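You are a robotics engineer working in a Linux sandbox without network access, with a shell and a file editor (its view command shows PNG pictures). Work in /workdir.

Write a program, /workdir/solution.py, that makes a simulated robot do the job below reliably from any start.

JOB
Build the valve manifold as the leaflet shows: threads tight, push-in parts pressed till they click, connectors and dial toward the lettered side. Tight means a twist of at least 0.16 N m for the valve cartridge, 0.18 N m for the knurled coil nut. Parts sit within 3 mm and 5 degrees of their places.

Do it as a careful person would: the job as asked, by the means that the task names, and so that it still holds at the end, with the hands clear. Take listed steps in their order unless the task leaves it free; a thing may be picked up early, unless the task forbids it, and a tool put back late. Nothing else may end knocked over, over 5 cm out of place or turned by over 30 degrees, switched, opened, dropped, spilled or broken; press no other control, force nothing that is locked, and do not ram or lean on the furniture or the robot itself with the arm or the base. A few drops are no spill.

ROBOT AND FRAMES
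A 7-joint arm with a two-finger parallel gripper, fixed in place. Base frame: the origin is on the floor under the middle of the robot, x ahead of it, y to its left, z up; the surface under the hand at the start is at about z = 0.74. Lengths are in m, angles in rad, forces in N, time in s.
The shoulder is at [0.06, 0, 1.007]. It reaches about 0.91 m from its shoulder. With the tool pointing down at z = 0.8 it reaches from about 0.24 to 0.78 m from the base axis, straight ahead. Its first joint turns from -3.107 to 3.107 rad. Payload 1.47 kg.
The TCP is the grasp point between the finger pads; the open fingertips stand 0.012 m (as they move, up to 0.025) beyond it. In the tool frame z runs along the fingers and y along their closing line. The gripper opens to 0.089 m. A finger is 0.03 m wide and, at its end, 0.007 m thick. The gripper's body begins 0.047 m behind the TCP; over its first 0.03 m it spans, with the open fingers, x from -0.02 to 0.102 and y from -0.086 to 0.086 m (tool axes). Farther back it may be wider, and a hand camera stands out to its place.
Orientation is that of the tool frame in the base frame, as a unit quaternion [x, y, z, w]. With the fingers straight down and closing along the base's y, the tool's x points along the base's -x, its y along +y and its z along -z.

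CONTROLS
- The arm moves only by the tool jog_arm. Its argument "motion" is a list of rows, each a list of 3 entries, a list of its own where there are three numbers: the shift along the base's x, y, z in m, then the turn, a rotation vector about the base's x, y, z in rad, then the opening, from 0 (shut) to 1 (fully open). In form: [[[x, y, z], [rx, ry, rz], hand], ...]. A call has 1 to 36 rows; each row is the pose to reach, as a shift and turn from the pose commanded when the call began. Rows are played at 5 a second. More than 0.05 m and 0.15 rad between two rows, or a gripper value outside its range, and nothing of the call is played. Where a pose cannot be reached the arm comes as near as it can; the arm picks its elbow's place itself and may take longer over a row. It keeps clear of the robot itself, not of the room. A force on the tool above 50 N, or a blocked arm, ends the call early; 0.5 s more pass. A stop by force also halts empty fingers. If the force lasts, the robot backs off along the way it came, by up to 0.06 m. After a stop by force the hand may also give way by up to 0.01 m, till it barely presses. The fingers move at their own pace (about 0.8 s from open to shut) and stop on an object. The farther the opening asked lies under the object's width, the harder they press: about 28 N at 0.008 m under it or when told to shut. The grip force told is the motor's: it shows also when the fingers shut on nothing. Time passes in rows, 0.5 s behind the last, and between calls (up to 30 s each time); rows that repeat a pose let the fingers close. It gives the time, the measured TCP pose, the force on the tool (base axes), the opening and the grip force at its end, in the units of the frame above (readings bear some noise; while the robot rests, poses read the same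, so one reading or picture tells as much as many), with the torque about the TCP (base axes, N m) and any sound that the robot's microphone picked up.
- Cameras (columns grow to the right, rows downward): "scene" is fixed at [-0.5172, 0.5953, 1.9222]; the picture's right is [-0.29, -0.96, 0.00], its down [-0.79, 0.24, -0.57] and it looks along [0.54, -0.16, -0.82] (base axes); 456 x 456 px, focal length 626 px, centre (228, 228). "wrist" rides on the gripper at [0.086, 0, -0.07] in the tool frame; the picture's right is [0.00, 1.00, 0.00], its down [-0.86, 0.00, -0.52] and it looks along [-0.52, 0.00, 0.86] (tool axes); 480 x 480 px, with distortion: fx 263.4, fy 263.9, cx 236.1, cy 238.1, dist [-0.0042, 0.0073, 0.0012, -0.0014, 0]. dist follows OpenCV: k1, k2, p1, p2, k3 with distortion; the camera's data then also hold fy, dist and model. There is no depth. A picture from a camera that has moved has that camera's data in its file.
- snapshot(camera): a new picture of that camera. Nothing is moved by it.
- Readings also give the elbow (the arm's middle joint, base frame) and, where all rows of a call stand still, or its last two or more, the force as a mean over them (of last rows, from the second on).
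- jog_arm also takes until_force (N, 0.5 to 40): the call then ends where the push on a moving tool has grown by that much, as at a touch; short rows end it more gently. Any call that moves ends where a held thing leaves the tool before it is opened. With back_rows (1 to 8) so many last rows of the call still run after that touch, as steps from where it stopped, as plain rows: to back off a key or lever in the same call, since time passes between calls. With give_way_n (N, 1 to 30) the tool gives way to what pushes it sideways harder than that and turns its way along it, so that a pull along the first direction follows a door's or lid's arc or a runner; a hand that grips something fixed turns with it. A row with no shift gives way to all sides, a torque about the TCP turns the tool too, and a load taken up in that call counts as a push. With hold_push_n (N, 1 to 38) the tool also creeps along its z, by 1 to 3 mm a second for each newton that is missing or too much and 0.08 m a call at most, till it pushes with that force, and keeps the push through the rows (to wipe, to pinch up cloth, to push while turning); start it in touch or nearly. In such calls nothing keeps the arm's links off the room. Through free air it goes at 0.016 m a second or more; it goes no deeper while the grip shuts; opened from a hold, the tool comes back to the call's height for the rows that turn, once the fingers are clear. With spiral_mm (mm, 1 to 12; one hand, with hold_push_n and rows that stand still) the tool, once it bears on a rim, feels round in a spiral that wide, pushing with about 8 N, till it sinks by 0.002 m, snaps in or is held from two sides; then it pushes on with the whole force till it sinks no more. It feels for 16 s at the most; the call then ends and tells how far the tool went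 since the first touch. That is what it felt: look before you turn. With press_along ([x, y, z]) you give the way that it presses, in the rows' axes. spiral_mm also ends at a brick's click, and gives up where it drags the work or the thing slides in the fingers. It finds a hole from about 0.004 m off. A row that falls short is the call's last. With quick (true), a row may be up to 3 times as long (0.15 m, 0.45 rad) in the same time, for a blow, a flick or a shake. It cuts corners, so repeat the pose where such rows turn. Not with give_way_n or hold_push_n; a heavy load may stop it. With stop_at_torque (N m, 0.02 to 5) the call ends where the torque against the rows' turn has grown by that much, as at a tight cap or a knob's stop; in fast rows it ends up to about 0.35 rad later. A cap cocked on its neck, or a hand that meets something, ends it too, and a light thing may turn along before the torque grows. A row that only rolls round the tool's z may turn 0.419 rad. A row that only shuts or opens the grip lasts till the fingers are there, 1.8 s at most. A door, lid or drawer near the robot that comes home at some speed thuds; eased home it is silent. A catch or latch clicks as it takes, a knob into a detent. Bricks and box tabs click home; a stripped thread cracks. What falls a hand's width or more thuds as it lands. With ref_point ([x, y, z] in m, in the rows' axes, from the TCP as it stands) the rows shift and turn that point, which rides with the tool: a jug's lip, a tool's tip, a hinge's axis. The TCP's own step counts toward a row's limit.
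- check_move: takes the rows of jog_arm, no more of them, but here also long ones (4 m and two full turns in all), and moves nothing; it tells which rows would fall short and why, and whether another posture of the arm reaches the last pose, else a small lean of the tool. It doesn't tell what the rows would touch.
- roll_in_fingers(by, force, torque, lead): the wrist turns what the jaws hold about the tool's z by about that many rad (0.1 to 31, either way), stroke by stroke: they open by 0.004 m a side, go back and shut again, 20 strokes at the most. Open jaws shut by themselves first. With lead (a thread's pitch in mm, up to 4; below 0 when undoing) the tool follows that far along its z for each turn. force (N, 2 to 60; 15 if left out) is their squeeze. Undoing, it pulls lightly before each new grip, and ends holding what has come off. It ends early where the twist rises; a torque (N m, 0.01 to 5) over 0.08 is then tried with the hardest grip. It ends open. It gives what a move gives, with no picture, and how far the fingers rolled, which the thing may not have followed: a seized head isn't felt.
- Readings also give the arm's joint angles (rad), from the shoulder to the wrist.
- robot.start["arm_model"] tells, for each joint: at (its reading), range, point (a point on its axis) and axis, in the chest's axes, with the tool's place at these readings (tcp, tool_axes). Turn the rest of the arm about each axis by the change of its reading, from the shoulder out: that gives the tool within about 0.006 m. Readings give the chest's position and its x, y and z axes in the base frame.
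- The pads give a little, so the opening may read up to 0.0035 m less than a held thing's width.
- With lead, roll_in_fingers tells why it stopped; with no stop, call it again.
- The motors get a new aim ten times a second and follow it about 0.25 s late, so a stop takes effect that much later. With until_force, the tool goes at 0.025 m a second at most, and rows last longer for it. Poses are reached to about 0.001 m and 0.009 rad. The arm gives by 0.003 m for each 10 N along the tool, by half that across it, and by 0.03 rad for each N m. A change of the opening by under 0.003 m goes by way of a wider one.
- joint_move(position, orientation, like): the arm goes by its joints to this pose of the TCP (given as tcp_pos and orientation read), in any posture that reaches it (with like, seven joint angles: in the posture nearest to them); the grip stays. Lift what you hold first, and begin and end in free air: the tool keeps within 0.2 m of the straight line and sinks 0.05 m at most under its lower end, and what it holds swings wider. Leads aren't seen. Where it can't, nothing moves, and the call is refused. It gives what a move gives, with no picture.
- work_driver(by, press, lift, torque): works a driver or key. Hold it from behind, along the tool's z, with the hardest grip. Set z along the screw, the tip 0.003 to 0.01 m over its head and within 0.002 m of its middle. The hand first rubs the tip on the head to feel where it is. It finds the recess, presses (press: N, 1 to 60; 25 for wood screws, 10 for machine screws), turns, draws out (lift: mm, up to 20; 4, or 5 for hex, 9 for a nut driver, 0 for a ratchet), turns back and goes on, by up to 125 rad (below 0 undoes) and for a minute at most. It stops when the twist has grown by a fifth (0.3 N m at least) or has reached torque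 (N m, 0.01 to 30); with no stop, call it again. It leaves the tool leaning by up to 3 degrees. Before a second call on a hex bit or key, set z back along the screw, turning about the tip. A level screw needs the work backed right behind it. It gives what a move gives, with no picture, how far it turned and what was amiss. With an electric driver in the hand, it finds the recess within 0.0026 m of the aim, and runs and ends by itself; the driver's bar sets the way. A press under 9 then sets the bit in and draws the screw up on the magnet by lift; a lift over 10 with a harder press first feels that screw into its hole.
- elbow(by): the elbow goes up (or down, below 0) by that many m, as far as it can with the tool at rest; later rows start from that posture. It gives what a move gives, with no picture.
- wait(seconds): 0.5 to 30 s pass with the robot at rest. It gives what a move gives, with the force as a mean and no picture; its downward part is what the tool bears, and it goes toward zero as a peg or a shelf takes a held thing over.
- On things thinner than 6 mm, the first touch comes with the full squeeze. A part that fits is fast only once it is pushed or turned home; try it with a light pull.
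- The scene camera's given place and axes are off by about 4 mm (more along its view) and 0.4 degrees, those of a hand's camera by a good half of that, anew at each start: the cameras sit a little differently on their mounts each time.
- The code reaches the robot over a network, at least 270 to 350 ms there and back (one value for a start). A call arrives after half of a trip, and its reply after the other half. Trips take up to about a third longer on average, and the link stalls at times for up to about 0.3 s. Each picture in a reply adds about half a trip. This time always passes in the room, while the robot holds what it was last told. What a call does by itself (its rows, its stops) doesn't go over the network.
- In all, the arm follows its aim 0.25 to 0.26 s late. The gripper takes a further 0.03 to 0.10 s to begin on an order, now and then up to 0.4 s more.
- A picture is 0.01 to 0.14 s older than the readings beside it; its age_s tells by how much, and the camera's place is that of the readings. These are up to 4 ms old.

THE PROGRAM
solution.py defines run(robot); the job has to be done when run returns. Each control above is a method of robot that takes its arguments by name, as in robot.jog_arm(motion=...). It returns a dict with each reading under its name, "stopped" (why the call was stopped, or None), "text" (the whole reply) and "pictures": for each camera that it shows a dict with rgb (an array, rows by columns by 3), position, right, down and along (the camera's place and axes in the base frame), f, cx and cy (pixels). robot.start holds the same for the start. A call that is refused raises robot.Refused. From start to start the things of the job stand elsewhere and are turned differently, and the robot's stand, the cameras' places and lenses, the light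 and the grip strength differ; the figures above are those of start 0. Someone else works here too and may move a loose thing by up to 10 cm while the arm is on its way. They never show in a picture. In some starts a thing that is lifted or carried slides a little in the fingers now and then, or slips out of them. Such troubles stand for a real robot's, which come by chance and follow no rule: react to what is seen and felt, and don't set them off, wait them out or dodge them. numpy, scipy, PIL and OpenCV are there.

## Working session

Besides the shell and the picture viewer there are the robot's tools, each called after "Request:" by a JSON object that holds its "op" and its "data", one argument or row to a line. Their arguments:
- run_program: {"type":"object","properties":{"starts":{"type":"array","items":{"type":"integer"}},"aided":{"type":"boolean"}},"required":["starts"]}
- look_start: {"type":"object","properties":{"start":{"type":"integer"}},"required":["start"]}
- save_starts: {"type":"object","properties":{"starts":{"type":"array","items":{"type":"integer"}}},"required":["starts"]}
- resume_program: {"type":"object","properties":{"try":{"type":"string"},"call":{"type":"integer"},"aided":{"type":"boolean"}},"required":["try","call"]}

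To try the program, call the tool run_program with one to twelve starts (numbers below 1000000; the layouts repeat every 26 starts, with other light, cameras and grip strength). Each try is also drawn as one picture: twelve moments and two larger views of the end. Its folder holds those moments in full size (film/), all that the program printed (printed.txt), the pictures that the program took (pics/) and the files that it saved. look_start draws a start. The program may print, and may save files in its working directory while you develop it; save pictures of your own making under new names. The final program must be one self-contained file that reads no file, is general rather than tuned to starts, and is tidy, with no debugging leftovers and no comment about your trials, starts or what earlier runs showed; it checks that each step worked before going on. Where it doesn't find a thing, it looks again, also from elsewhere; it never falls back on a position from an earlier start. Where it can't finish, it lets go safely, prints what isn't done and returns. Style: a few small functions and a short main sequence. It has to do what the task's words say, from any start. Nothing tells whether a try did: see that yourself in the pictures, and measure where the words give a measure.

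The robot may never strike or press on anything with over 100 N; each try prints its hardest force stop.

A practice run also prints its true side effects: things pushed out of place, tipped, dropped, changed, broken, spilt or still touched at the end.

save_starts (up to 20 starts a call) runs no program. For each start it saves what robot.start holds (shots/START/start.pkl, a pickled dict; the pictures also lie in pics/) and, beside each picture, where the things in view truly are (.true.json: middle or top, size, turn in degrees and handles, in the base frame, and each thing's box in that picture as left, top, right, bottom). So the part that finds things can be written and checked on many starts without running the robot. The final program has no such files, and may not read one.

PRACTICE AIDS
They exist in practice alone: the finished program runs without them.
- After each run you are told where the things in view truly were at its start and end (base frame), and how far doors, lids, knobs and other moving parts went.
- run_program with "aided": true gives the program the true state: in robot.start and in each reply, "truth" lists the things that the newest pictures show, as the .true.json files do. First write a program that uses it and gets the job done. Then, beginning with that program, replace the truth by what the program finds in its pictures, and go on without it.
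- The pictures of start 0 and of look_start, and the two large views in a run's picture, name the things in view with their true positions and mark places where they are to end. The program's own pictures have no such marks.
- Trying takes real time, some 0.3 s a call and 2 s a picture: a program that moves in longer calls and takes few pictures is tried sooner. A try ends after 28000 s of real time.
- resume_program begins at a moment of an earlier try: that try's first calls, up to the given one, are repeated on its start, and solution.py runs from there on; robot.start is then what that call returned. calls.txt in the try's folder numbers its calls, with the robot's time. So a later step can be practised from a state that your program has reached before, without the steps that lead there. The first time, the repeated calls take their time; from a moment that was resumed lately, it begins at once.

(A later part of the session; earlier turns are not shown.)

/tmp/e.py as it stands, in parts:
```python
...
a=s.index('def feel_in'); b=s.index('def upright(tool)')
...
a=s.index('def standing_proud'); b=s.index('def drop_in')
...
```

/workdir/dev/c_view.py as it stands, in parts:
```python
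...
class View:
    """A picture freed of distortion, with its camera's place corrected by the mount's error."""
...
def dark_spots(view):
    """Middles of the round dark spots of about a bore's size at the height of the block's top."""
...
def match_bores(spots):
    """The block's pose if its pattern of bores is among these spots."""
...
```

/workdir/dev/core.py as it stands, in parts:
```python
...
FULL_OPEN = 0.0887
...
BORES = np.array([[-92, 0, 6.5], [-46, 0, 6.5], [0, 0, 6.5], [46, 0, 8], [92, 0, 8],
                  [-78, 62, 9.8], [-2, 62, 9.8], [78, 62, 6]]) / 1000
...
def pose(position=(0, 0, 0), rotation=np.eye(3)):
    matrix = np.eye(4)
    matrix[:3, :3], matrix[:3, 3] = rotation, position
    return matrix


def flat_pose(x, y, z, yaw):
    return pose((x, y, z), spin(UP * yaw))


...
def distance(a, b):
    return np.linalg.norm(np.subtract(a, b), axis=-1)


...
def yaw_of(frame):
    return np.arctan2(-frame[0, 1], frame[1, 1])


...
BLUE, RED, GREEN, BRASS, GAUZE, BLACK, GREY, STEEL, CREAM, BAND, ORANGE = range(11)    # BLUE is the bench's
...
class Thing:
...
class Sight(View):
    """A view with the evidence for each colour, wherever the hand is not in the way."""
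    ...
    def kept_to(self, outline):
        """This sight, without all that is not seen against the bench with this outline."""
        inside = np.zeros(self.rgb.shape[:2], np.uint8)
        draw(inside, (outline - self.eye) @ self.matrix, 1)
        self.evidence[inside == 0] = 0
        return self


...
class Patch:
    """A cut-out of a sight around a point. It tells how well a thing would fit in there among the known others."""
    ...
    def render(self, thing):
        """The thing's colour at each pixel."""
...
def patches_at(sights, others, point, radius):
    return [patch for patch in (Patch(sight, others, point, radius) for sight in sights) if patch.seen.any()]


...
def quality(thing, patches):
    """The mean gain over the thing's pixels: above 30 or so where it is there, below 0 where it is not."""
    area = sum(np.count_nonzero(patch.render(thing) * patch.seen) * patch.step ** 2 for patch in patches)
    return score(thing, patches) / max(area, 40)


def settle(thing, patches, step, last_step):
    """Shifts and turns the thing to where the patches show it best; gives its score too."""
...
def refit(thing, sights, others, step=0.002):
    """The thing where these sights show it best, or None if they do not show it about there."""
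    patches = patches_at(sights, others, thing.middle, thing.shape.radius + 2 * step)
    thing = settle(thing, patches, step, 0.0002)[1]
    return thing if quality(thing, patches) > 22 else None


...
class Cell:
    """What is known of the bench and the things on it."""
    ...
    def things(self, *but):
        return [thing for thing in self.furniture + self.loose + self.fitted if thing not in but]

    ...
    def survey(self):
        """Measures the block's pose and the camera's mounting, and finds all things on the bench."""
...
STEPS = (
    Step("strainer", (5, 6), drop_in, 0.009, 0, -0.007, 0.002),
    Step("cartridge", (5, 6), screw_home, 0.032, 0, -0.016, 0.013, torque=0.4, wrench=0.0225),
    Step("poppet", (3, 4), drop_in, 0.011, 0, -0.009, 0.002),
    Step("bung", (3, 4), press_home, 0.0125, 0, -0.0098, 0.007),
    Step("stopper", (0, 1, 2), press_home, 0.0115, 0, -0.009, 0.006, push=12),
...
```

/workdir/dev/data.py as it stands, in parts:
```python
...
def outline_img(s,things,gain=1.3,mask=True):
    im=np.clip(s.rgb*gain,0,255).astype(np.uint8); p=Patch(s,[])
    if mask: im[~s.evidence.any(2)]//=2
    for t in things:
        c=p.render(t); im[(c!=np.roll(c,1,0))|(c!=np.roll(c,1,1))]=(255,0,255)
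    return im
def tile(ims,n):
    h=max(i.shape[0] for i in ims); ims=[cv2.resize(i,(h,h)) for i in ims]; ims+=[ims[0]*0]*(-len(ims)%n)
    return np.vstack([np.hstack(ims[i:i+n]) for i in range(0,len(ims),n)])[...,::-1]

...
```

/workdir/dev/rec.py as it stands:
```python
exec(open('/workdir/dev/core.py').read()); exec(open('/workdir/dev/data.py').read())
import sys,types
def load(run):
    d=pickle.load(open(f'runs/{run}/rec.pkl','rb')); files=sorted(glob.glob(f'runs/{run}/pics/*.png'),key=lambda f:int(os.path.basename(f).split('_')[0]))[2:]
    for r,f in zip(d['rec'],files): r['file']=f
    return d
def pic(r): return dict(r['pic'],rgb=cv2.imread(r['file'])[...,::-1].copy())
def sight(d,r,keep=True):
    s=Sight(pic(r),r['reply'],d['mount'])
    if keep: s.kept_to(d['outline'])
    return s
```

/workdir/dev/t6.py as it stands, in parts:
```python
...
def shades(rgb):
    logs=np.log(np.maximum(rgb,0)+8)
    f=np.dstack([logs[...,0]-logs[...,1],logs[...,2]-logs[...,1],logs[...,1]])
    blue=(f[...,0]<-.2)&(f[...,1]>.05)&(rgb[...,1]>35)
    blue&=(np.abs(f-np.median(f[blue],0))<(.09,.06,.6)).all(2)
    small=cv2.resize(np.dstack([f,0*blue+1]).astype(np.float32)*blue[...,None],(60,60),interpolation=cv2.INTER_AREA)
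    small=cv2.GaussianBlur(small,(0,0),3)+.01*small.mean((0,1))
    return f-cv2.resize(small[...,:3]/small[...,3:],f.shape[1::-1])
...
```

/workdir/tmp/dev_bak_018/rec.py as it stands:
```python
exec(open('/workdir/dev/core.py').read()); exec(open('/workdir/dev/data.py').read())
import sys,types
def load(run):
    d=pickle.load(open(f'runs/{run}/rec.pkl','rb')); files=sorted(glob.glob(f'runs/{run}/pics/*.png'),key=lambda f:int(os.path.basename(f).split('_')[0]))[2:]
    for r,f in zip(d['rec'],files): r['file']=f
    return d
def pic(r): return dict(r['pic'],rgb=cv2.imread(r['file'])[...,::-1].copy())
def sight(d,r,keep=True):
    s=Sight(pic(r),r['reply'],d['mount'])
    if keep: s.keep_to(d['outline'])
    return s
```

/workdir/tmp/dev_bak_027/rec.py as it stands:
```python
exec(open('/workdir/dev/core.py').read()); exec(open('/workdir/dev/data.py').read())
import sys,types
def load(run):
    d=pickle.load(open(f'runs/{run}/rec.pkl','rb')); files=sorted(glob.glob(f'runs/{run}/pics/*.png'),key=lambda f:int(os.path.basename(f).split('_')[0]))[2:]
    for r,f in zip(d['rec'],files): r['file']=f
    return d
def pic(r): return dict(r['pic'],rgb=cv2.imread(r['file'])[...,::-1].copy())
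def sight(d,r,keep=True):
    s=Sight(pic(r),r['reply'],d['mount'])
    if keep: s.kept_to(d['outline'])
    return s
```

Request:
{"op": "run_program", "data": {
  "starts": [177,178,179,181,182,184,185,189,191,198]
}}

```text
start 177: the program ran to its end; ended at 1831 s after 737 calls; force stops 0; side effects: none; picture: runs/029_start177/film.png
truly, at the start (base frame, m): gauze strainer middle [0.604, 0.114, 0.749], turned 165.0 degrees; solenoid coil middle [0.549, 0.161, 0.76], turned -56.0 degrees; gauze strainer middle [0.708, 0.065, 0.749], turned -26.0 degrees; solenoid coil middle [0.584, 0.25, 0.76], turned -162.0 degrees; steel poppet middle [0.418, 0.517, 0.751], turned -60.0 degrees; steel poppet middle [0.261, 0.237, 0.751], turned -162.0 degrees; valve cartridge middle [0.259, 0.777, 0.778], turned -124.0 degrees; knurled coil nut middle [0.497, 0.278, 0.747], turned -122.0 degrees; coil connector middle [0.438, 0.217, 0.757], turned -9.0 degrees; valve cartridge middle [0.026, 0.768, 0.778], turned 177.0 degrees; knurled coil nut middle [0.592, 0.405, 0.747], turned -50.0 degrees; coil connector middle [0.366, 0.211, 0.757], turned -38.0 degrees; brass bung middle [0.175, 0.353, 0.752], turned -175.0 degrees; brass bung middle [0.102, 0.47, 0.752], turned -131.0 degrees; red dust stopper middle [0.276, 0.564, 0.751], turned -163.0 degrees; red dust stopper middle [0.345, 0.624, 0.751], turned 70.0 degrees
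truly, at the end (base frame, m): solenoid coil middle [0.365, 0.41, 0.814], turned -45.0 degrees; solenoid coil middle [0.311, 0.464, 0.814], turned -45.0 degrees; valve cartridge middle [0.322, 0.474, 0.804], turned -126.0 degrees; knurled coil nut middle [0.322, 0.474, 0.842], turned -164.0 degrees; coil connector middle [0.351, 0.396, 0.832], turned -45.0 degrees; valve cartridge middle [0.375, 0.42, 0.804], turned -179.0 degrees; knurled coil nut middle [0.375, 0.42, 0.842], turned -83.0 degrees; coil connector middle [0.297, 0.45, 0.832], turned -45.0 degrees; brass bung middle [0.365, 0.343, 0.784], turned 158.0 degrees; brass bung middle [0.398, 0.31, 0.784], turned -148.0 degrees; red dust stopper middle [0.268, 0.44, 0.785], turned 144.0 degrees; red dust stopper middle [0.3, 0.408, 0.785], turned 70.0 degrees; red dust stopper middle [0.333, 0.375, 0.785], turned -1.0 degrees; small pressure gauge middle [0.432, 0.364, 0.803], turned -45.0 degrees; machined manifold block middle [0.357, 0.399, 0.761], turned -45.0 degrees; leaflet middle [0.546, 0.69, 0.873], turned -43.0 degrees
Trouble with the strainer: the part is no longer where it was.
The manifold is built.

start 178: the program ran to its end; ended at 1640 s after 691 calls; force stops 0; side effects: none; picture: runs/029_start178/film.png
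truly, at the start (base frame, m): gauze strainer middle [0.43, 0.07, 0.749], turned 62.0 degrees; solenoid coil middle [0.581, 0.171, 0.76], turned -79.0 degrees; gauze strainer middle [0.374, 0.177, 0.749], turned 157.0 degrees; solenoid coil middle [0.553, 0.428, 0.76], turned 122.0 degrees; steel poppet middle [0.366, 0.596, 0.751], turned 66.0 degrees; steel poppet middle [0.479, 0.39, 0.751], turned -134.0 degrees; valve cartridge middle [0.391, 0.538, 0.778], turned -9.0 degrees; knurled coil nut middle [0.531, 0.086, 0.747], turned 113.0 degrees; coil connector middle [0.642, 0.354, 0.757], turned -92.0 degrees; valve cartridge middle [0.317, 0.588, 0.778], turned -138.0 degrees; knurled coil nut middle [0.715, 0.38, 0.747], turned 79.0 degrees; coil connector middle [0.332, 0.228, 0.757], turned 34.0 degrees; brass bung middle [0.023, 0.728, 0.752], turned 52.0 degrees; brass bung middle [0.47, 0.455, 0.752], turned -138.0 degrees; red dust stopper middle [0.038, 0.543, 0.751], turned -118.0 degrees; red dust stopper middle [0.136, 0.315, 0.751], turned -122.0 degrees
truly, at the end (base frame, m): solenoid coil middle [0.365, 0.41, 0.814], turned -45.0 degrees; solenoid coil middle [0.311, 0.464, 0.814], turned -45.0 degrees; valve cartridge middle [0.322, 0.475, 0.804], turned -2.0 degrees; knurled coil nut middle [0.376, 0.421, 0.842], turned 107.0 degrees; coil connector middle [0.351, 0.396, 0.832], turned -45.0 degrees; valve cartridge middle [0.376, 0.421, 0.804], turned -143.0 degrees; knurled coil nut middle [0.322, 0.475, 0.842], turned 61.0 degrees; coil connector middle [0.297, 0.45, 0.832], turned -45.0 degrees; brass bung middle [0.398, 0.31, 0.784], turned 15.0 degrees; brass bung middle [0.366, 0.343, 0.784], turned -135.0 degrees; red dust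 stopper middle [0.333, 0.376, 0.785], turned -141.0 degrees; red dust stopper middle [0.268, 0.441, 0.785], turned -142.0 degrees; red dust stopper middle [0.301, 0.408, 0.785], turned -73.0 degrees; small pressure gauge middle [0.432, 0.364, 0.803], turned -45.0 degrees; machined manifold block middle [0.357, 0.4, 0.761], turned -45.0 degrees; leaflet middle [0.578, 0.643, 0.873], turned -45.0 degrees
The manifold is built.

start 179: the program ran to its end; ended at 2098 s after 869 calls; force stops 0; side effects: none; picture: runs/029_start179/film.png
truly, at the start (base frame, m): gauze strainer middle [0.586, 0.104, 0.749], turned -86.0 degrees; solenoid coil middle [0.735, 0.274, 0.76], turned 132.0 degrees; gauze strainer middle [0.406, 0.214, 0.749], turned -165.0 degrees; solenoid coil middle [0.516, 0.16, 0.76], turned -40.0 degrees; steel poppet middle [0.022, 0.579, 0.751], turned -45.0 degrees; steel poppet middle [0.363, 0.275, 0.751], turned -128.0 degrees; valve cartridge middle [0.479, 0.507, 0.778], turned 103.0 degrees; knurled coil nut middle [0.767, 0.119, 0.747], turned 116.0 degrees; coil connector middle [0.579, 0.314, 0.757], turned 8.0 degrees; valve cartridge middle [0.11, 0.49, 0.778], turned 88.0 degrees; knurled coil nut middle [0.443, 0.245, 0.747], turned -10.0 degrees; coil connector middle [0.35, 0.228, 0.757], turned 3.0 degrees; brass bung middle [0.068, 0.583, 0.752], turned 38.0 degrees; brass bung middle [0.317, 0.286, 0.752], turned -40.0 degrees; red dust stopper middle [0.15, 0.736, 0.751], turned 2.0 degrees; red dust stopper middle [0.023, 0.676, 0.751], turned -57.0 degrees
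truly, at the end (base frame, m): solenoid coil middle [0.435, 0.41, 0.814], turned -45.0 degrees; solenoid coil middle [0.383, 0.464, 0.814], turned -45.0 degrees; valve cartridge middle [0.393, 0.475, 0.804], turned 71.0 degrees; knurled coil nut middle [0.446, 0.421, 0.842], turned 134.0 degrees; coil connector middle [0.369, 0.45, 0.832], turned -45.0 degrees; valve cartridge middle [0.446, 0.421, 0.804], turned 44.0 degrees; knurled coil nut middle [0.393, 0.475, 0.842], turned -43.0 degrees; coil connector middle [0.421, 0.396, 0.832], turned -45.0 degrees; brass bung middle [0.469, 0.31, 0.784], turned -9.0 degrees; brass bung middle [0.436, 0.343, 0.784], turned -51.0 degrees; red dust stopper middle [0.371, 0.408, 0.785], turned 50.0 degrees; red dust stopper middle [0.404, 0.376, 0.785], turned -124.0 degrees; red dust stopper middle [0.339, 0.441, 0.785], turned -132.0 degrees; small pressure gauge middle [0.503, 0.364, 0.803], turned -48.0 degrees; machined manifold block middle [0.428, 0.4, 0.761], turned -45.0 degrees; leaflet middle [0.543, 0.653, 0.873], turned -50.0 degrees
Trouble with the stopper: the fingers cannot get at the stopper.
Trouble with the stopper: the fingers cannot get at the stopper.
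The manifold is built.

start 181: the program ran to its end; ended at 1721 s after 696 calls; force stops 0; side effects: none; picture: runs/029_start181/film.png
truly, at the start (base frame, m): gauze strainer middle [0.267, 0.348, 0.749], turned 24.0 degrees; solenoid coil middle [0.664, 0.274, 0.76], turned -87.0 degrees; gauze strainer middle [0.657, 0.075, 0.749], turned -43.0 degrees; solenoid coil middle [0.552, 0.107, 0.76], turned 105.0 degrees; steel poppet middle [0.233, 0.72, 0.751], turned -154.0 degrees; steel poppet middle [0.134, 0.53, 0.751], turned 22.0 degrees; valve cartridge middle [0.036, 0.607, 0.778], turned 43.0 degrees; knurled coil nut middle [0.567, 0.217, 0.747], turned 137.0 degrees; coil connector middle [0.777, 0.084, 0.757], turned -130.0 degrees; valve cartridge middle [0.14, 0.426, 0.778], turned 52.0 degrees; knurled coil nut middle [0.386, 0.226, 0.747], turned 4.0 degrees; coil connector middle [0.428, 0.266, 0.757], turned 124.0 degrees; brass bung middle [0.385, 0.634, 0.752], turned 7.0 degrees; brass bung middle [0.294, 0.605, 0.752], turned -175.0 degrees; red dust stopper middle [0.074, 0.54, 0.751], turned 147.0 degrees; red dust stopper middle [0.241, 0.387, 0.751], turned 57.0 degrees
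truly, at the end (base frame, m): solenoid coil middle [0.382, 0.463, 0.814], turned -45.0 degrees; solenoid coil middle [0.436, 0.409, 0.814], turned -45.0 degrees; valve cartridge middle [0.446, 0.42, 0.804], turned 5.0 degrees; knurled coil nut middle [0.446, 0.42, 0.842], turned 101.0 degrees; coil connector middle [0.421, 0.395, 0.833], turned -45.0 degrees; valve cartridge middle [0.392, 0.474, 0.804], turned 27.0 degrees; knurled coil nut middle [0.392, 0.474, 0.842], turned -35.0 degrees; coil connector middle [0.368, 0.449, 0.832], turned 135.0 degrees; brass bung middle [0.436, 0.343, 0.785], turned -55.0 degrees; brass bung middle [0.469, 0.31, 0.784], turned 157.0 degrees; red dust stopper middle [0.371, 0.407, 0.785], turned 120.0 degrees; red dust stopper middle [0.339, 0.44, 0.785], turned 50.0 degrees; red dust stopper middle [0.404, 0.375, 0.785], turned 113.0 degrees; small pressure gauge middle [0.503, 0.364, 0.803], turned -44.0 degrees; machined manifold block middle [0.428, 0.399, 0.761], turned -45.0 degrees; leaflet middle [0.706, 0.605, 0.873], turned -41.0 degrees
The manifold is built.

start 182: the program ran to its end; ended at 393 s after 149 calls; force stops 0; side effects: none; picture: runs/029_start182/film.png
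truly, at the start (base frame, m): gauze strainer middle [0.45, 0.144, 0.749], turned -8.0 degrees; solenoid coil middle [0.469, 0.493, 0.76], turned 174.0 degrees; gauze strainer middle [0.095, 0.411, 0.749], turned -5.0 degrees; solenoid coil middle [0.274, 0.316, 0.76], turned 63.0 degrees; steel poppet middle [0.009, 0.516, 0.751], turned 146.0 degrees; steel poppet middle [0.182, 0.382, 0.751], turned -1.0 degrees; valve cartridge middle [0.108, 0.768, 0.778], turned -30.0 degrees; knurled coil nut middle [0.618, 0.091, 0.747], turned -61.0 degrees; coil connector middle [0.492, 0.303, 0.757], turned 9.0 degrees; valve cartridge middle [0.231, 0.682, 0.751], turned 128.0 degrees; knurled coil nut middle [0.316, 0.198, 0.747], turned -139.0 degrees; coil connector middle [0.244, 0.227, 0.757], turned -138.0 degrees; brass bung middle [0.172, 0.706, 0.752], turned -110.0 degrees; brass bung middle [-0.071, 0.628, 0.752], turned -120.0 degrees; red dust stopper middle [0.071, 0.514, 0.751], turned 91.0 degrees; red dust stopper middle [0.055, 0.448, 0.751], turned -68.0 degrees
truly, at the end (base frame, m): solenoid coil middle [0.469, 0.493, 0.76], turned 174.0 degrees; gauze strainer middle [-0.078, 0.138, 0.054], turned -149.0 degrees; solenoid coil middle [0.274, 0.316, 0.76], turned 63.0 degrees; steel poppet middle [0.009, 0.516, 0.751], turned 146.0 degrees; steel poppet middle [0.182, 0.382, 0.751], turned -1.0 degrees; valve cartridge middle [0.108, 0.768, 0.778], turned -30.0 degrees; knurled coil nut middle [0.618, 0.091, 0.747], turned -61.0 degrees; coil connector middle [0.492, 0.303, 0.757], turned 9.0 degrees; valve cartridge middle [0.231, 0.682, 0.751], turned 128.0 degrees; knurled coil nut middle [0.316, 0.198, 0.747], turned -139.0 degrees;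 coil connector middle [0.244, 0.227, 0.757], turned -138.0 degrees; brass bung middle [0.172, 0.706, 0.752], turned -110.0 degrees; brass bung middle [-0.071, 0.628, 0.752], turned -120.0 degrees; red dust stopper middle [0.071, 0.514, 0.751], turned 91.0 degrees; red dust stopper middle [0.055, 0.448, 0.751], turned -68.0 degrees; red dust stopper middle [0.247, 0.619, 0.751], turned -48.0 degrees
Trouble with the strainer: the part slipped in the fingers.
Trouble with the strainer: no strainer is found.
Not fitted: strainer, cartridge, cartridge, poppet, poppet, bung, bung, stopper, stopper, stopper, coil, coil, nut, nut, connector, connector, gauge

start 184: the program ran to its end; ended at 1847 s after 751 calls; force stops 1, the hardest at 50 N; side effects: none; picture: runs/029_start184/film.png
truly, at the start (base frame, m): gauze strainer middle [0.552, -0.272, 0.749], turned 109.0 degrees; solenoid coil middle [0.375, -0.094, 0.76], turned 76.0 degrees; gauze strainer middle [0.288, -0.088, 0.749], turned -60.0 degrees; solenoid coil middle [0.602, -0.001, 0.76], turned 36.0 degrees; steel poppet middle [0.574, 0.362, 0.751], turned -52.0 degrees; steel poppet middle [0.62, 0.186, 0.751], turned -105.0 degrees; valve cartridge middle [0.41, 0.111, 0.751], turned -179.0 degrees; knurled coil nut middle [0.452, -0.294, 0.747], turned -7.0 degrees; coil connector middle [0.375, -0.164, 0.757], turned -64.0 degrees; valve cartridge middle [0.369, 0.001, 0.778], turned 57.0 degrees; knurled coil nut middle [0.329, -0.25, 0.747], turned -125.0 degrees; coil connector middle [0.427, -0.172, 0.757], turned 74.0 degrees; brass bung middle [0.351, 0.469, 0.752], turned 87.0 degrees; brass bung middle [0.314, 0.323, 0.752], turned -76.0 degrees; red dust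 stopper middle [0.607, 0.285, 0.751], turned -165.0 degrees; red dust stopper middle [0.354, 0.148, 0.751], turned 30.0 degrees
truly, at the end (base frame, m): solenoid coil middle [0.497, 0.031, 0.814], turned -91.0 degrees; solenoid coil middle [0.497, 0.107, 0.814], turned -90.0 degrees; valve cartridge middle [0.512, 0.031, 0.804], turned -84.0 degrees; knurled coil nut middle [0.512, 0.031, 0.842], turned -33.0 degrees; coil connector middle [0.477, 0.032, 0.832], turned -90.0 degrees; valve cartridge middle [0.512, 0.107, 0.804], turned 74.0 degrees; knurled coil nut middle [0.512, 0.107, 0.842], turned -135.0 degrees; coil connector middle [0.477, 0.108, 0.832], turned 90.0 degrees; brass bung middle [0.45, -0.063, 0.784], turned 18.0 degrees; brass bung middle [0.45, -0.017, 0.784], turned -128.0 degrees; red dust stopper middle [0.45, 0.121, 0.785], turned -178.0 degrees; red dust stopper middle [0.45, 0.029, 0.785], turned 100.0 degrees; red dust stopper middle [0.45, 0.075, 0.785], turned 120.0 degrees; small pressure gauge middle [0.512, -0.049, 0.803], turned -91.0 degrees; machined manifold block middle [0.484, 0.029, 0.761], turned -90.0 degrees; leaflet middle [0.777, 0.067, 0.873], turned -87.0 degrees
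Trouble with the stopper: the part is no longer where it was.
The manifold is built.

start 185: the program ran to its end; ended at 1681 s after 691 calls; force stops 0; side effects: none; picture: runs/029_start185/film.png
truly, at the start (base frame, m): gauze strainer middle [0.529, -0.111, 0.749], turned -64.0 degrees; solenoid coil middle [0.525, -0.187, 0.76], turned -131.0 degrees; gauze strainer middle [0.606, -0.127, 0.749], turned 161.0 degrees; solenoid coil middle [0.602, 0.011, 0.76], turned -71.0 degrees; steel poppet middle [0.352, 0.413, 0.751], turned 154.0 degrees; steel poppet middle [0.546, 0.505, 0.751], turned 26.0 degrees; valve cartridge middle [0.455, 0.612, 0.778], turned -34.0 degrees; knurled coil nut middle [0.382, -0.336, 0.747], turned -141.0 degrees; coil connector middle [0.309, 0.002, 0.757], turned 151.0 degrees; valve cartridge middle [0.382, 0.008, 0.778], turned 110.0 degrees; knurled coil nut middle [0.306, -0.294, 0.747], turned -131.0 degrees; coil connector middle [0.374, -0.181, 0.757], turned 170.0 degrees; brass bung middle [0.564, 0.165, 0.752], turned 10.0 degrees; brass bung middle [0.359, -0.05, 0.752], turned 27.0 degrees; red dust stopper middle [0.535, 0.452, 0.751], turned 5.0 degrees; red dust stopper middle [0.28, 0.203, 0.751], turned 145.0 degrees
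truly, at the end (base frame, m): solenoid coil middle [0.498, 0.082, 0.814], turned -90.0 degrees; solenoid coil middle [0.498, 0.158, 0.814], turned -90.0 degrees; valve cartridge middle [0.513, 0.082, 0.804], turned -77.0 degrees; knurled coil nut middle [0.513, 0.082, 0.842], turned -149.0 degrees; coil connector middle [0.478, 0.158, 0.832], turned 90.0 degrees; valve cartridge middle [0.513, 0.158, 0.804], turned 121.0 degrees; knurled coil nut middle [0.513, 0.158, 0.842], turned -133.0 degrees; coil connector middle [0.478, 0.082, 0.832], turned -90.0 degrees; brass bung middle [0.451, 0.034, 0.784], turned 12.0 degrees; brass bung middle [0.451, -0.012, 0.784], turned 34.0 degrees; red dust stopper middle [0.451, 0.126, 0.785], turned 24.0 degrees; red dust stopper middle [0.451, 0.172, 0.785], turned 132.0 degrees; red dust stopper middle [0.451, 0.08, 0.785], turned -44.0 degrees; small pressure gauge middle [0.513, 0.002, 0.803], turned -91.0 degrees; machined manifold block middle [0.485, 0.08, 0.761], turned -90.0 degrees; leaflet middle [0.798, 0.063, 0.873], turned -92.0 degrees
The manifold is built.

start 189: the program ran to its end; ended at 1823 s after 749 calls; force stops 0; side effects: none; picture: runs/029_start189/film.png
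truly, at the start (base frame, m): gauze strainer middle [0.531, 0.106, 0.749], turned -110.0 degrees; solenoid coil middle [0.432, 0.172, 0.76], turned 101.0 degrees; gauze strainer middle [0.512, 0.051, 0.749], turned 41.0 degrees; solenoid coil middle [0.707, 0.063, 0.76], turned 44.0 degrees; steel poppet middle [0.412, 0.578, 0.751], turned 65.0 degrees; steel poppet middle [0.622, 0.375, 0.751], turned -142.0 degrees; valve cartridge middle [0.263, 0.301, 0.778], turned -118.0 degrees; knurled coil nut middle [0.578, 0.059, 0.747], turned 84.0 degrees; coil connector middle [0.677, 0.288, 0.757], turned 94.0 degrees; valve cartridge middle [0.524, 0.514, 0.778], turned 62.0 degrees; knurled coil nut middle [0.739, 0.161, 0.747], turned 117.0 degrees; coil connector middle [0.557, 0.391, 0.757], turned -135.0 degrees; brass bung middle [0.535, 0.457, 0.752], turned -89.0 degrees; brass bung middle [0.298, 0.264, 0.752], turned -91.0 degrees; red dust stopper middle [0.159, 0.716, 0.751], turned 177.0 degrees; red dust stopper middle [0.175, 0.496, 0.751], turned 45.0 degrees
truly, at the end (base frame, m): solenoid coil middle [0.416, 0.427, 0.814], turned -45.0 degrees; solenoid coil middle [0.47, 0.374, 0.814], turned -45.0 degrees; valve cartridge middle [0.48, 0.384, 0.804], turned -124.0 degrees; knurled coil nut middle [0.426, 0.438, 0.842], turned 52.0 degrees; coil connector middle [0.402, 0.413, 0.832], turned 135.0 degrees; valve cartridge middle [0.426, 0.438, 0.804], turned 56.0 degrees; knurled coil nut middle [0.48, 0.384, 0.842], turned 89.0 degrees; coil connector middle [0.456, 0.36, 0.832], turned -45.0 degrees; brass bung middle [0.471, 0.307, 0.784], turned -104.0 degrees; brass bung middle [0.504, 0.274, 0.785], turned -114.0 degrees; red dust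 stopper middle [0.438, 0.339, 0.785], turned 130.0 degrees; red dust stopper middle [0.405, 0.371, 0.785], turned 41.0 degrees; red dust stopper middle [0.372, 0.404, 0.785], turned 127.0 degrees; small pressure gauge middle [0.537, 0.328, 0.803], turned -44.0 degrees; machined manifold block middle [0.462, 0.363, 0.761], turned -45.0 degrees; leaflet middle [0.69, 0.615, 0.873], turned -49.0 degrees
Trouble with the strainer: the part does not come with the fingers.
Trouble with the cartridge: the cartridge does not go in.
The manifold is built.

start 191: the program ran to its end; ended at 2308 s after 954 calls; force stops 0; side effects: none; picture: runs/029_start191/film.png
truly, at the start (base frame, m): gauze strainer middle [0.726, 0.242, 0.749], turned -170.0 degrees; solenoid coil middle [0.499, 0.415, 0.76], turned -73.0 degrees; gauze strainer middle [0.461, 0.296, 0.749], turned 106.0 degrees; solenoid coil middle [0.612, 0.342, 0.76], turned 166.0 degrees; steel poppet middle [0.448, 0.474, 0.751], turned 70.0 degrees; steel poppet middle [0.288, 0.195, 0.751], turned 114.0 degrees; valve cartridge middle [0.092, 0.753, 0.778], turned -48.0 degrees; knurled coil nut middle [0.283, 0.219, 0.747], turned -69.0 degrees; coil connector middle [0.349, 0.154, 0.757], turned -119.0 degrees; valve cartridge middle [0.264, 0.674, 0.778], turned 60.0 degrees; knurled coil nut middle [0.563, 0.13, 0.747], turned 31.0 degrees; coil connector middle [0.703, 0.167, 0.757], turned -3.0 degrees; brass bung middle [0.162, 0.398, 0.752], turned -169.0 degrees; brass bung middle [0.163, 0.725, 0.752], turned -133.0 degrees; red dust stopper middle [0.256, 0.554, 0.751], turned 169.0 degrees; red dust stopper middle [0.128, 0.722, 0.749], turned -45.0 degrees
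truly, at the end (base frame, m): solenoid coil middle [0.31, 0.462, 0.814], turned -44.0 degrees; solenoid coil middle [0.364, 0.409, 0.814], turned -44.0 degrees; valve cartridge middle [0.374, 0.419, 0.804], turned -62.0 degrees; knurled coil nut middle [0.32, 0.473, 0.842], turned -118.0 degrees; coil connector middle [0.296, 0.448, 0.832], turned -44.0 degrees; valve cartridge middle [0.32, 0.473, 0.804], turned -156.0 degrees; knurled coil nut middle [0.374, 0.419, 0.842], turned 5.0 degrees; coil connector middle [0.35, 0.395, 0.832], turned -45.0 degrees; brass bung middle [0.365, 0.342, 0.784], turned 161.0 degrees; brass bung middle [0.398, 0.309, 0.784], turned -167.0 degrees; red dust stopper middle [0.3, 0.406, 0.785], turned -136.0 degrees; red dust stopper middle [0.332, 0.374, 0.785], turned -37.0 degrees; red dust stopper middle [0.267, 0.438, 0.785], turned -151.0 degrees; small pressure gauge middle [0.432, 0.363, 0.803], turned -46.0 degrees; machined manifold block middle [0.356, 0.398, 0.761], turned -45.0 degrees; leaflet middle [0.574, 0.649, 0.873], turned -42.0 degrees
Trouble with the strainer: the part is no longer where it was.
Trouble with the stopper: the part does not come with the fingers.
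The manifold is built.

start 198: the program ran to its end; ended at 2705 s after 1088 calls; force stops 0; side effects: none; picture: runs/029_start198/film.png
truly, at the start (base frame, m): gauze strainer middle [0.472, 0.248, 0.749], turned 169.0 degrees; solenoid coil middle [0.713, 0.089, 0.76], turned 45.0 degrees; gauze strainer middle [0.639, 0.353, 0.749], turned 155.0 degrees; solenoid coil middle [0.738, 0.309, 0.76], turned -142.0 degrees; steel poppet middle [0.537, 0.572, 0.751], turned -9.0 degrees; steel poppet middle [0.271, 0.508, 0.751], turned 161.0 degrees; valve cartridge middle [0.439, 0.748, 0.778], turned -57.0 degrees; knurled coil nut middle [0.53, 0.269, 0.747], turned -130.0 degrees; coil connector middle [0.42, 0.417, 0.757], turned -28.0 degrees; valve cartridge middle [0.246, 0.469, 0.778], turned 5.0 degrees; knurled coil nut middle [0.632, 0.125, 0.747], turned -86.0 degrees; coil connector middle [0.473, 0.346, 0.757], turned -9.0 degrees; brass bung middle [0.226, 0.556, 0.752], turned -156.0 degrees; brass bung middle [0.091, 0.651, 0.752], turned 2.0 degrees; red dust stopper middle [0.407, 0.685, 0.751], turned -73.0 degrees; red dust stopper middle [0.168, 0.546, 0.751], turned -52.0 degrees
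truly, at the end (base frame, m): solenoid coil middle [0.507, 0.479, 0.814], turned -45.0 degrees; solenoid coil middle [0.453, 0.533, 0.814], turned -45.0 degrees; valve cartridge middle [0.517, 0.489, 0.804], turned 111.0 degrees; knurled coil nut middle [0.463, 0.543, 0.842], turned -164.0 degrees; coil connector middle [0.42, 0.417, 0.757], turned -28.0 degrees; valve cartridge middle [0.463, 0.543, 0.804], turned -3.0 degrees; knurled coil nut middle [0.517, 0.489, 0.842], turned -122.0 degrees; coil connector middle [0.473, 0.346, 0.757], turned -9.0 degrees; brass bung middle [0.507, 0.411, 0.784], turned -177.0 degrees; brass bung middle [0.539, 0.379, 0.784], turned -39.0 degrees; red dust stopper middle [0.442, 0.477, 0.785], turned -131.0 degrees; red dust stopper middle [0.474, 0.444, 0.785], turned -81.0 degrees; red dust stopper middle [0.41, 0.509, 0.785], turned -37.0 degrees; small pressure gauge middle [0.332, 0.361, 0.773], turned -35.0 degrees; machined manifold block middle [0.498, 0.468, 0.761], turned -45.0 degrees; valve parts rack middle [0.269, 0.658, 0.752], turned -45.0 degrees
Trouble with the cartridge: a move fell short.
Trouble with the cartridge: a move fell short.
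Trouble with the connector: the part is no longer where it was.
Trouble with the connector: the part is no longer where it was.
Trouble with the connector: the part is no longer where it was.
Trouble with the connector: the part is no longer where it was.
Trouble with the connector: the part is no longer where it was.
Trouble with the connector: the part is no longer where it was.
Trouble with the connector: the part is no longer where it was.
Trouble with the connector: the part is no longer where it was.
Trouble with the connector: the part is no longer where it was.
Trouble with the connector: the part is no longer where it was.
Trouble with the connector: the part is no longer where it was.
Trouble with the connector: the part is no longer where it was.
Not fitted: connector, connector, gauge
```

```bash
cd /workdir; cmp dev/core.py solution.py && echo same; ls runs/029_start198; ls runs/029_start198/pics | wc -l; sed -n '1,6p' runs/029_start198/calls.txt | cut -c1-260; echo ...; tail -32 runs/029_start198/calls.txt | cut -c1-200; ls runs/029_start198/pics | sort -n | tail -26 | tr '\n' ' '
```

```text
same
calls.txt
film
film.png
pics
printed.txt
solution.py
454
1 0.2 s snapshot
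2 3.5 s joint_move
3 3.8 s snapshot
4 6.4 s joint_move
5 6.8 s snapshot
6 10.0 s joint_move
...
1057 2631.3 s snapshot
1058 2633.1 s joint_move
1059 2633.4 s snapshot
1060 2635.9 s joint_move
1061 2636.3 s snapshot
1062 2638.0 s joint_move
1063 2638.4 s snapshot
1064 2640.8 s joint_move
1065 2641.2 s snapshot
1066 2656.4 s joint_move
1067 2656.8 s snapshot
1068 2658.8 s jog_arm
1069 2660.3 s jog_arm
1070 2661.3 s jog_arm
1071 2664.8 s jog_arm
1072 2666.2 s jog_arm
1073 2667.7 s jog_arm
1074 2669.3 s jog_arm
1075 2670.6 s jog_arm
1076 2674.4 s joint_move
1077 2675.9 s jog_arm
1078 2676.3 s snapshot
1079 2677.8 s jog_arm
1080 2684.2 s joint_move
1081 2685.7 s jog_arm
1082 2686.0 s snapshot
1083 2694.4 s jog_arm
1084 2695.7 s jog_arm
1085 2699.7 s joint_move
1086 2701.4 s jog_arm
1087 2701.8 s snapshot
1088 2705.1 s jog_arm
1108_wrist.json 1108_wrist.png 1113_wrist.json 1113_wrist.png 1116_wrist.json 1116_wrist.png 1118_wrist.json 1118_wrist.png 1120_wrist.json 1120_wrist.png 1122_wrist.json 1122_wrist.png 1124_wrist.json 1124_wrist.png 1126_wrist.json 1126_wrist.png 1128_wrist.json 1128_wrist.png 1130_wrist.json 1130_wrist.png 1142_wrist.json 1142_wrist.png 1146_wrist.json 1146_wrist.png 1151_wrist.json 1151_wrist.png 
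```

```bash
cd /workdir; sed -n '22,75p' runs/029_start182/calls.txt | cut -c1-220
```

```text
22 33.7 s joint_move
23 34.0 s snapshot
24 66.2 s joint_move
25 68.7 s joint_move
26 70.9 s jog_arm
27 71.2 s snapshot
28 72.8 s jog_arm
29 79.1 s joint_move
30 80.5 s jog_arm
31 80.8 s snapshot
32 84.3 s jog_arm
33 85.5 s jog_arm
34 89.7 s joint_move
35 91.3 s jog_arm
36 91.6 s snapshot
37 95.5 s jog_arm
38 96.9 s jog_arm
39 98.5 s jog_arm
40 100.2 s jog_arm
41 102.3 s joint_move
42 104.8 s wait
43 105.8 s joint_move
44 107.8 s joint_move
45 108.2 s snapshot
46 110.2 s jog_arm
47 110.5 s snapshot
48 112.4 s jog_arm
49 112.7 s snapshot
50 114.7 s joint_move
51 115.0 s snapshot
52 116.7 s joint_move
53 117.0 s snapshot
54 119.0 s joint_move
55 119.3 s snapshot
56 121.1 s joint_move
57 121.5 s snapshot
58 157.6 s joint_move
59 159.0 s jog_arm
60 159.3 s snapshot
61 160.9 s jog_arm
62 163.7 s joint_move
63 165.1 s jog_arm
64 165.4 s snapshot
65 168.4 s jog_arm
66 169.7 s jog_arm
67 171.4 s joint_move
68 173.0 s jog_arm
69 173.3 s snapshot
70 177.2 s jog_arm
71 178.6 s jog_arm
72 180.3 s jog_arm
73 181.9 s jog_arm
74 183.7 s joint_move
75 184.0 s snapshot
```

```bash
cd /workdir; cat runs/029_start198/pics/1151_wrist.json; python - <<'E'
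import cv2,numpy as np
ims=[np.clip(cv2.imread(f'/workdir/runs/029_start198/pics/{n}_wrist.png')*1.4,0,255).astype(np.uint8) for n in (1142,1146,1151)]
cv2.imwrite('/workdir/tmp/a.png',np.hstack(ims))
E
```

```text
{"position": [0.4504, 0.4768, 0.9172], "right": [0.8871, -0.4617, 0.0013], "down": [-0.435, -0.8348, 0.3373], "along": [-0.1546, -0.2998, -0.9414], "f": 263.4, "cx": 236.1, "cy": 238.1, "fy": 263.9, "dist": [-0.0042, 0.0073, 0.0012, -0.0014, 0], "model": "radial", "age_s": 0.027}
```

View /workdir/tmp/a.png

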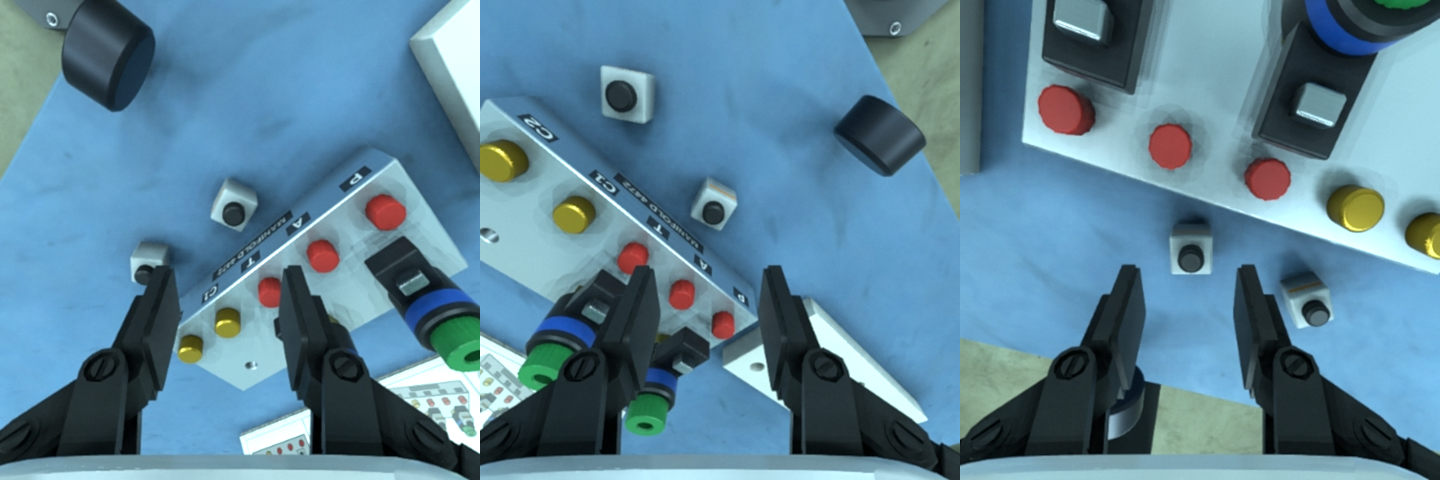

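View /workdir/runs/029_start182/film.png

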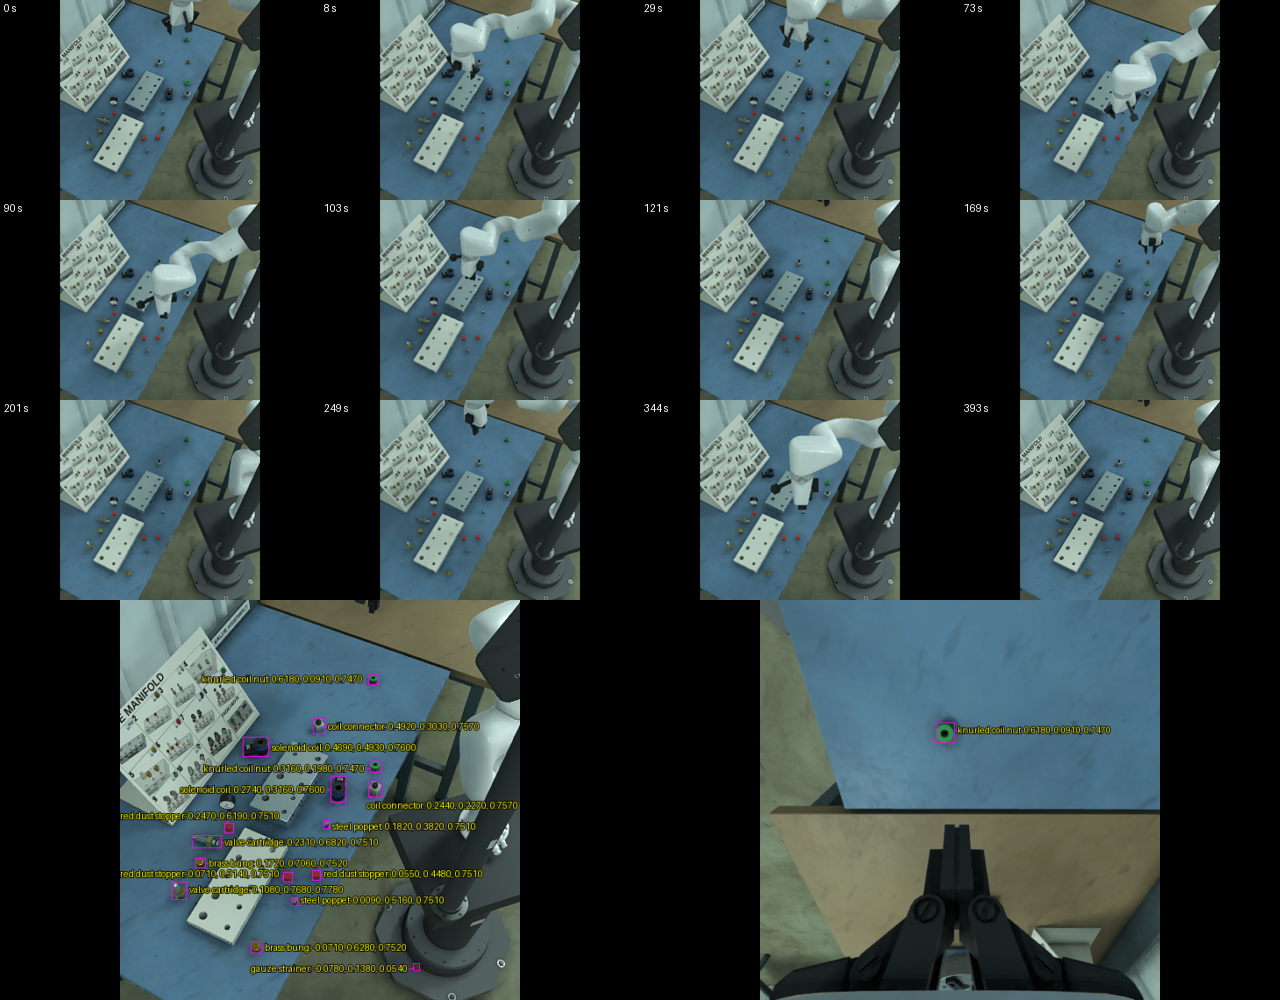

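```bash
cd /workdir; cat > dev/raw.py <<'E'
exec(open('/workdir/dev/rec.py').read())
np.set_printoptions(precision=3,suppress=True,linewidth=200)
CAM=pose([.086,0,-.07],Rotation.from_matrix(np.transpose([[0,1,0],[-.857,0,-.515],[-.515,0,.857]])).as_matrix())
def numbers(run): return sorted(int(os.path.basename(f).split('_')[0]) for f in glob.glob(f'runs/{run}/pics/*_wrist.png'))
def raw(run,n,opening=FULL_OPEN,mount=np.zeros(6)):
    f=f'runs/{run}/pics/{n:03d}_wrist'; p=json.load(open(f+'.json')); p['rgb']=cv2.imread(f+'.png')[...,::-1].copy()
    t=View(p).told@np.linalg.inv(CAM)
    return Sight(p,dict(tcp_pos=t[:3,3],orientation=Rotation.from_matrix(t[:3,:3]).as_quat(),opening=opening),mount)
def surveyed(run):
    ns=numbers(run)[1:]; k=next(i for i,n in enumerate(ns) if match_bores(dark_spots(raw(run,n))) is not None)
    sights=[raw(run,n) for n in ns[k+1:k+11]]; block=match_bores(dark_spots(sights[1]))
    cell=Cell(None); cell.find_block=lambda:block; it=iter(sights); cell.look_at_block=lambda *a:next(it); cell.sweep=lambda *a:list(it)
    cell.survey(); return cell
def desc(t): return t and '%s(%.4f %.4f %.3f yaw %.0f tilt %.0f)'%(t.kind,*t.middle,np.degrees(yaw_of(t.frame)),np.degrees(np.arccos(np.clip(t.frame[2,2],-1,1))))
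E
cat > dev/t36.py <<'E'
exec(open('/workdir/dev/raw.py').read())
run='029_start198'; c=surveyed(run); print(c.mount*1000,*map(desc,c.furniture))
c.fitted=[Thing(s.kind,c.block.frame@flat_pose(BORES[b][0],BORES[b][1]+s.aside,s.seat,s.yaws[0])) for s in STEPS[:7] for b in s.bores if s.finish is not drop_in]
c.loose=[t for t in c.loose if t.kind in('connector','gauge')]; print(*map(desc,c.loose))
S=[raw(run,n,.042,c.mount).kept_to(c.outline) for n in (1142,1146,1151)]
th=min(c.loose,key=lambda t:distance(t.middle[:2],(.42,.417))); oth=c.things(th)
th=refit(th,S[:2],oth); print(desc(th))
for s in S:
    P=patches_at([s],oth,th.middle,th.shape.radius+.004); t2=settle(th,P,.002,.0002)[1]
    print(desc(t2),'q',quality(th,P),quality(t2,P),'seen',P[0].seen.mean(), 'cover',P[0].covered.mean())
    lab=Patch(s,[]).render(th)
    for k in np.unique(lab)[1:]: print('   ',k,(lab==k).sum(),s.shades[lab==k].mean(0),s.evidence[lab==k][:,[k,BLUE]].mean(0))
cv2.imwrite('tmp/a.png',tile([outline_img(s,c.things()) for s in S],3))
pickle.dump((c.mount,c.outline,[(t.kind,t.frame) for t in oth],th.frame),open('tmp/w198.pkl','wb'))
E
python dev/t36.py
```

```text
[ 3.504  1.308  4.241 -1.656 -0.5   -0.035] block(0.4984 0.4705 0.761 yaw -45 tilt 0) rack(0.2686 0.6582 0.752 yaw 135 tilt 0) leaflet(0.7434 0.6436 0.876 yaw -49 tilt 0)
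gauge(0.3294 0.3598 0.773 yaw -133 tilt 0) connector(0.4733 0.3461 0.757 yaw 81 tilt 0) connector(0.4198 0.4172 0.757 yaw 64 tilt 0)
connector(0.4198 0.4172 0.757 yaw 62 tilt 0)
connector(0.4198 0.4172 0.757 yaw 62 tilt 0) q 91.18108543793659 91.18108543793659 seen 0.9990746738225225 cover 0.1247339687239752
    5 468 [ 0.172 -0.171 -0.581] [96.795  0.   ]
    6 1343 [ 0.182 -0.157  0.178] [94.814  5.158]
    10 50 [ 0.285 -0.216  0.291] [79.6  0. ]
connector(0.4198 0.4172 0.757 yaw 62 tilt 0) q 88.34679203539822 88.34679203539822 seen 0.9991666666666666 cover 0.14037037037037037
    5 457 [ 0.175 -0.176 -0.591] [96.551  0.   ]
    6 1255 [ 0.184 -0.159  0.223] [92.155  5.72 ]
    10 96 [ 0.388 -0.316  0.236] [74.292  0.   ]
connector(0.4015 0.4475 0.757 yaw 103 tilt 0) q -33.0560706401766 0.0 seen 0.7073647717676341 cover 0.09209298191030713
    5 619 [-0.008 -0.005 -0.808] [64.082 77.945]
    6 1536 [-0.021  0.02  -0.211] [27.072 66.54 ]
    10 110 [ 0.065 -0.018 -0.722] [ 0.    51.527]
```

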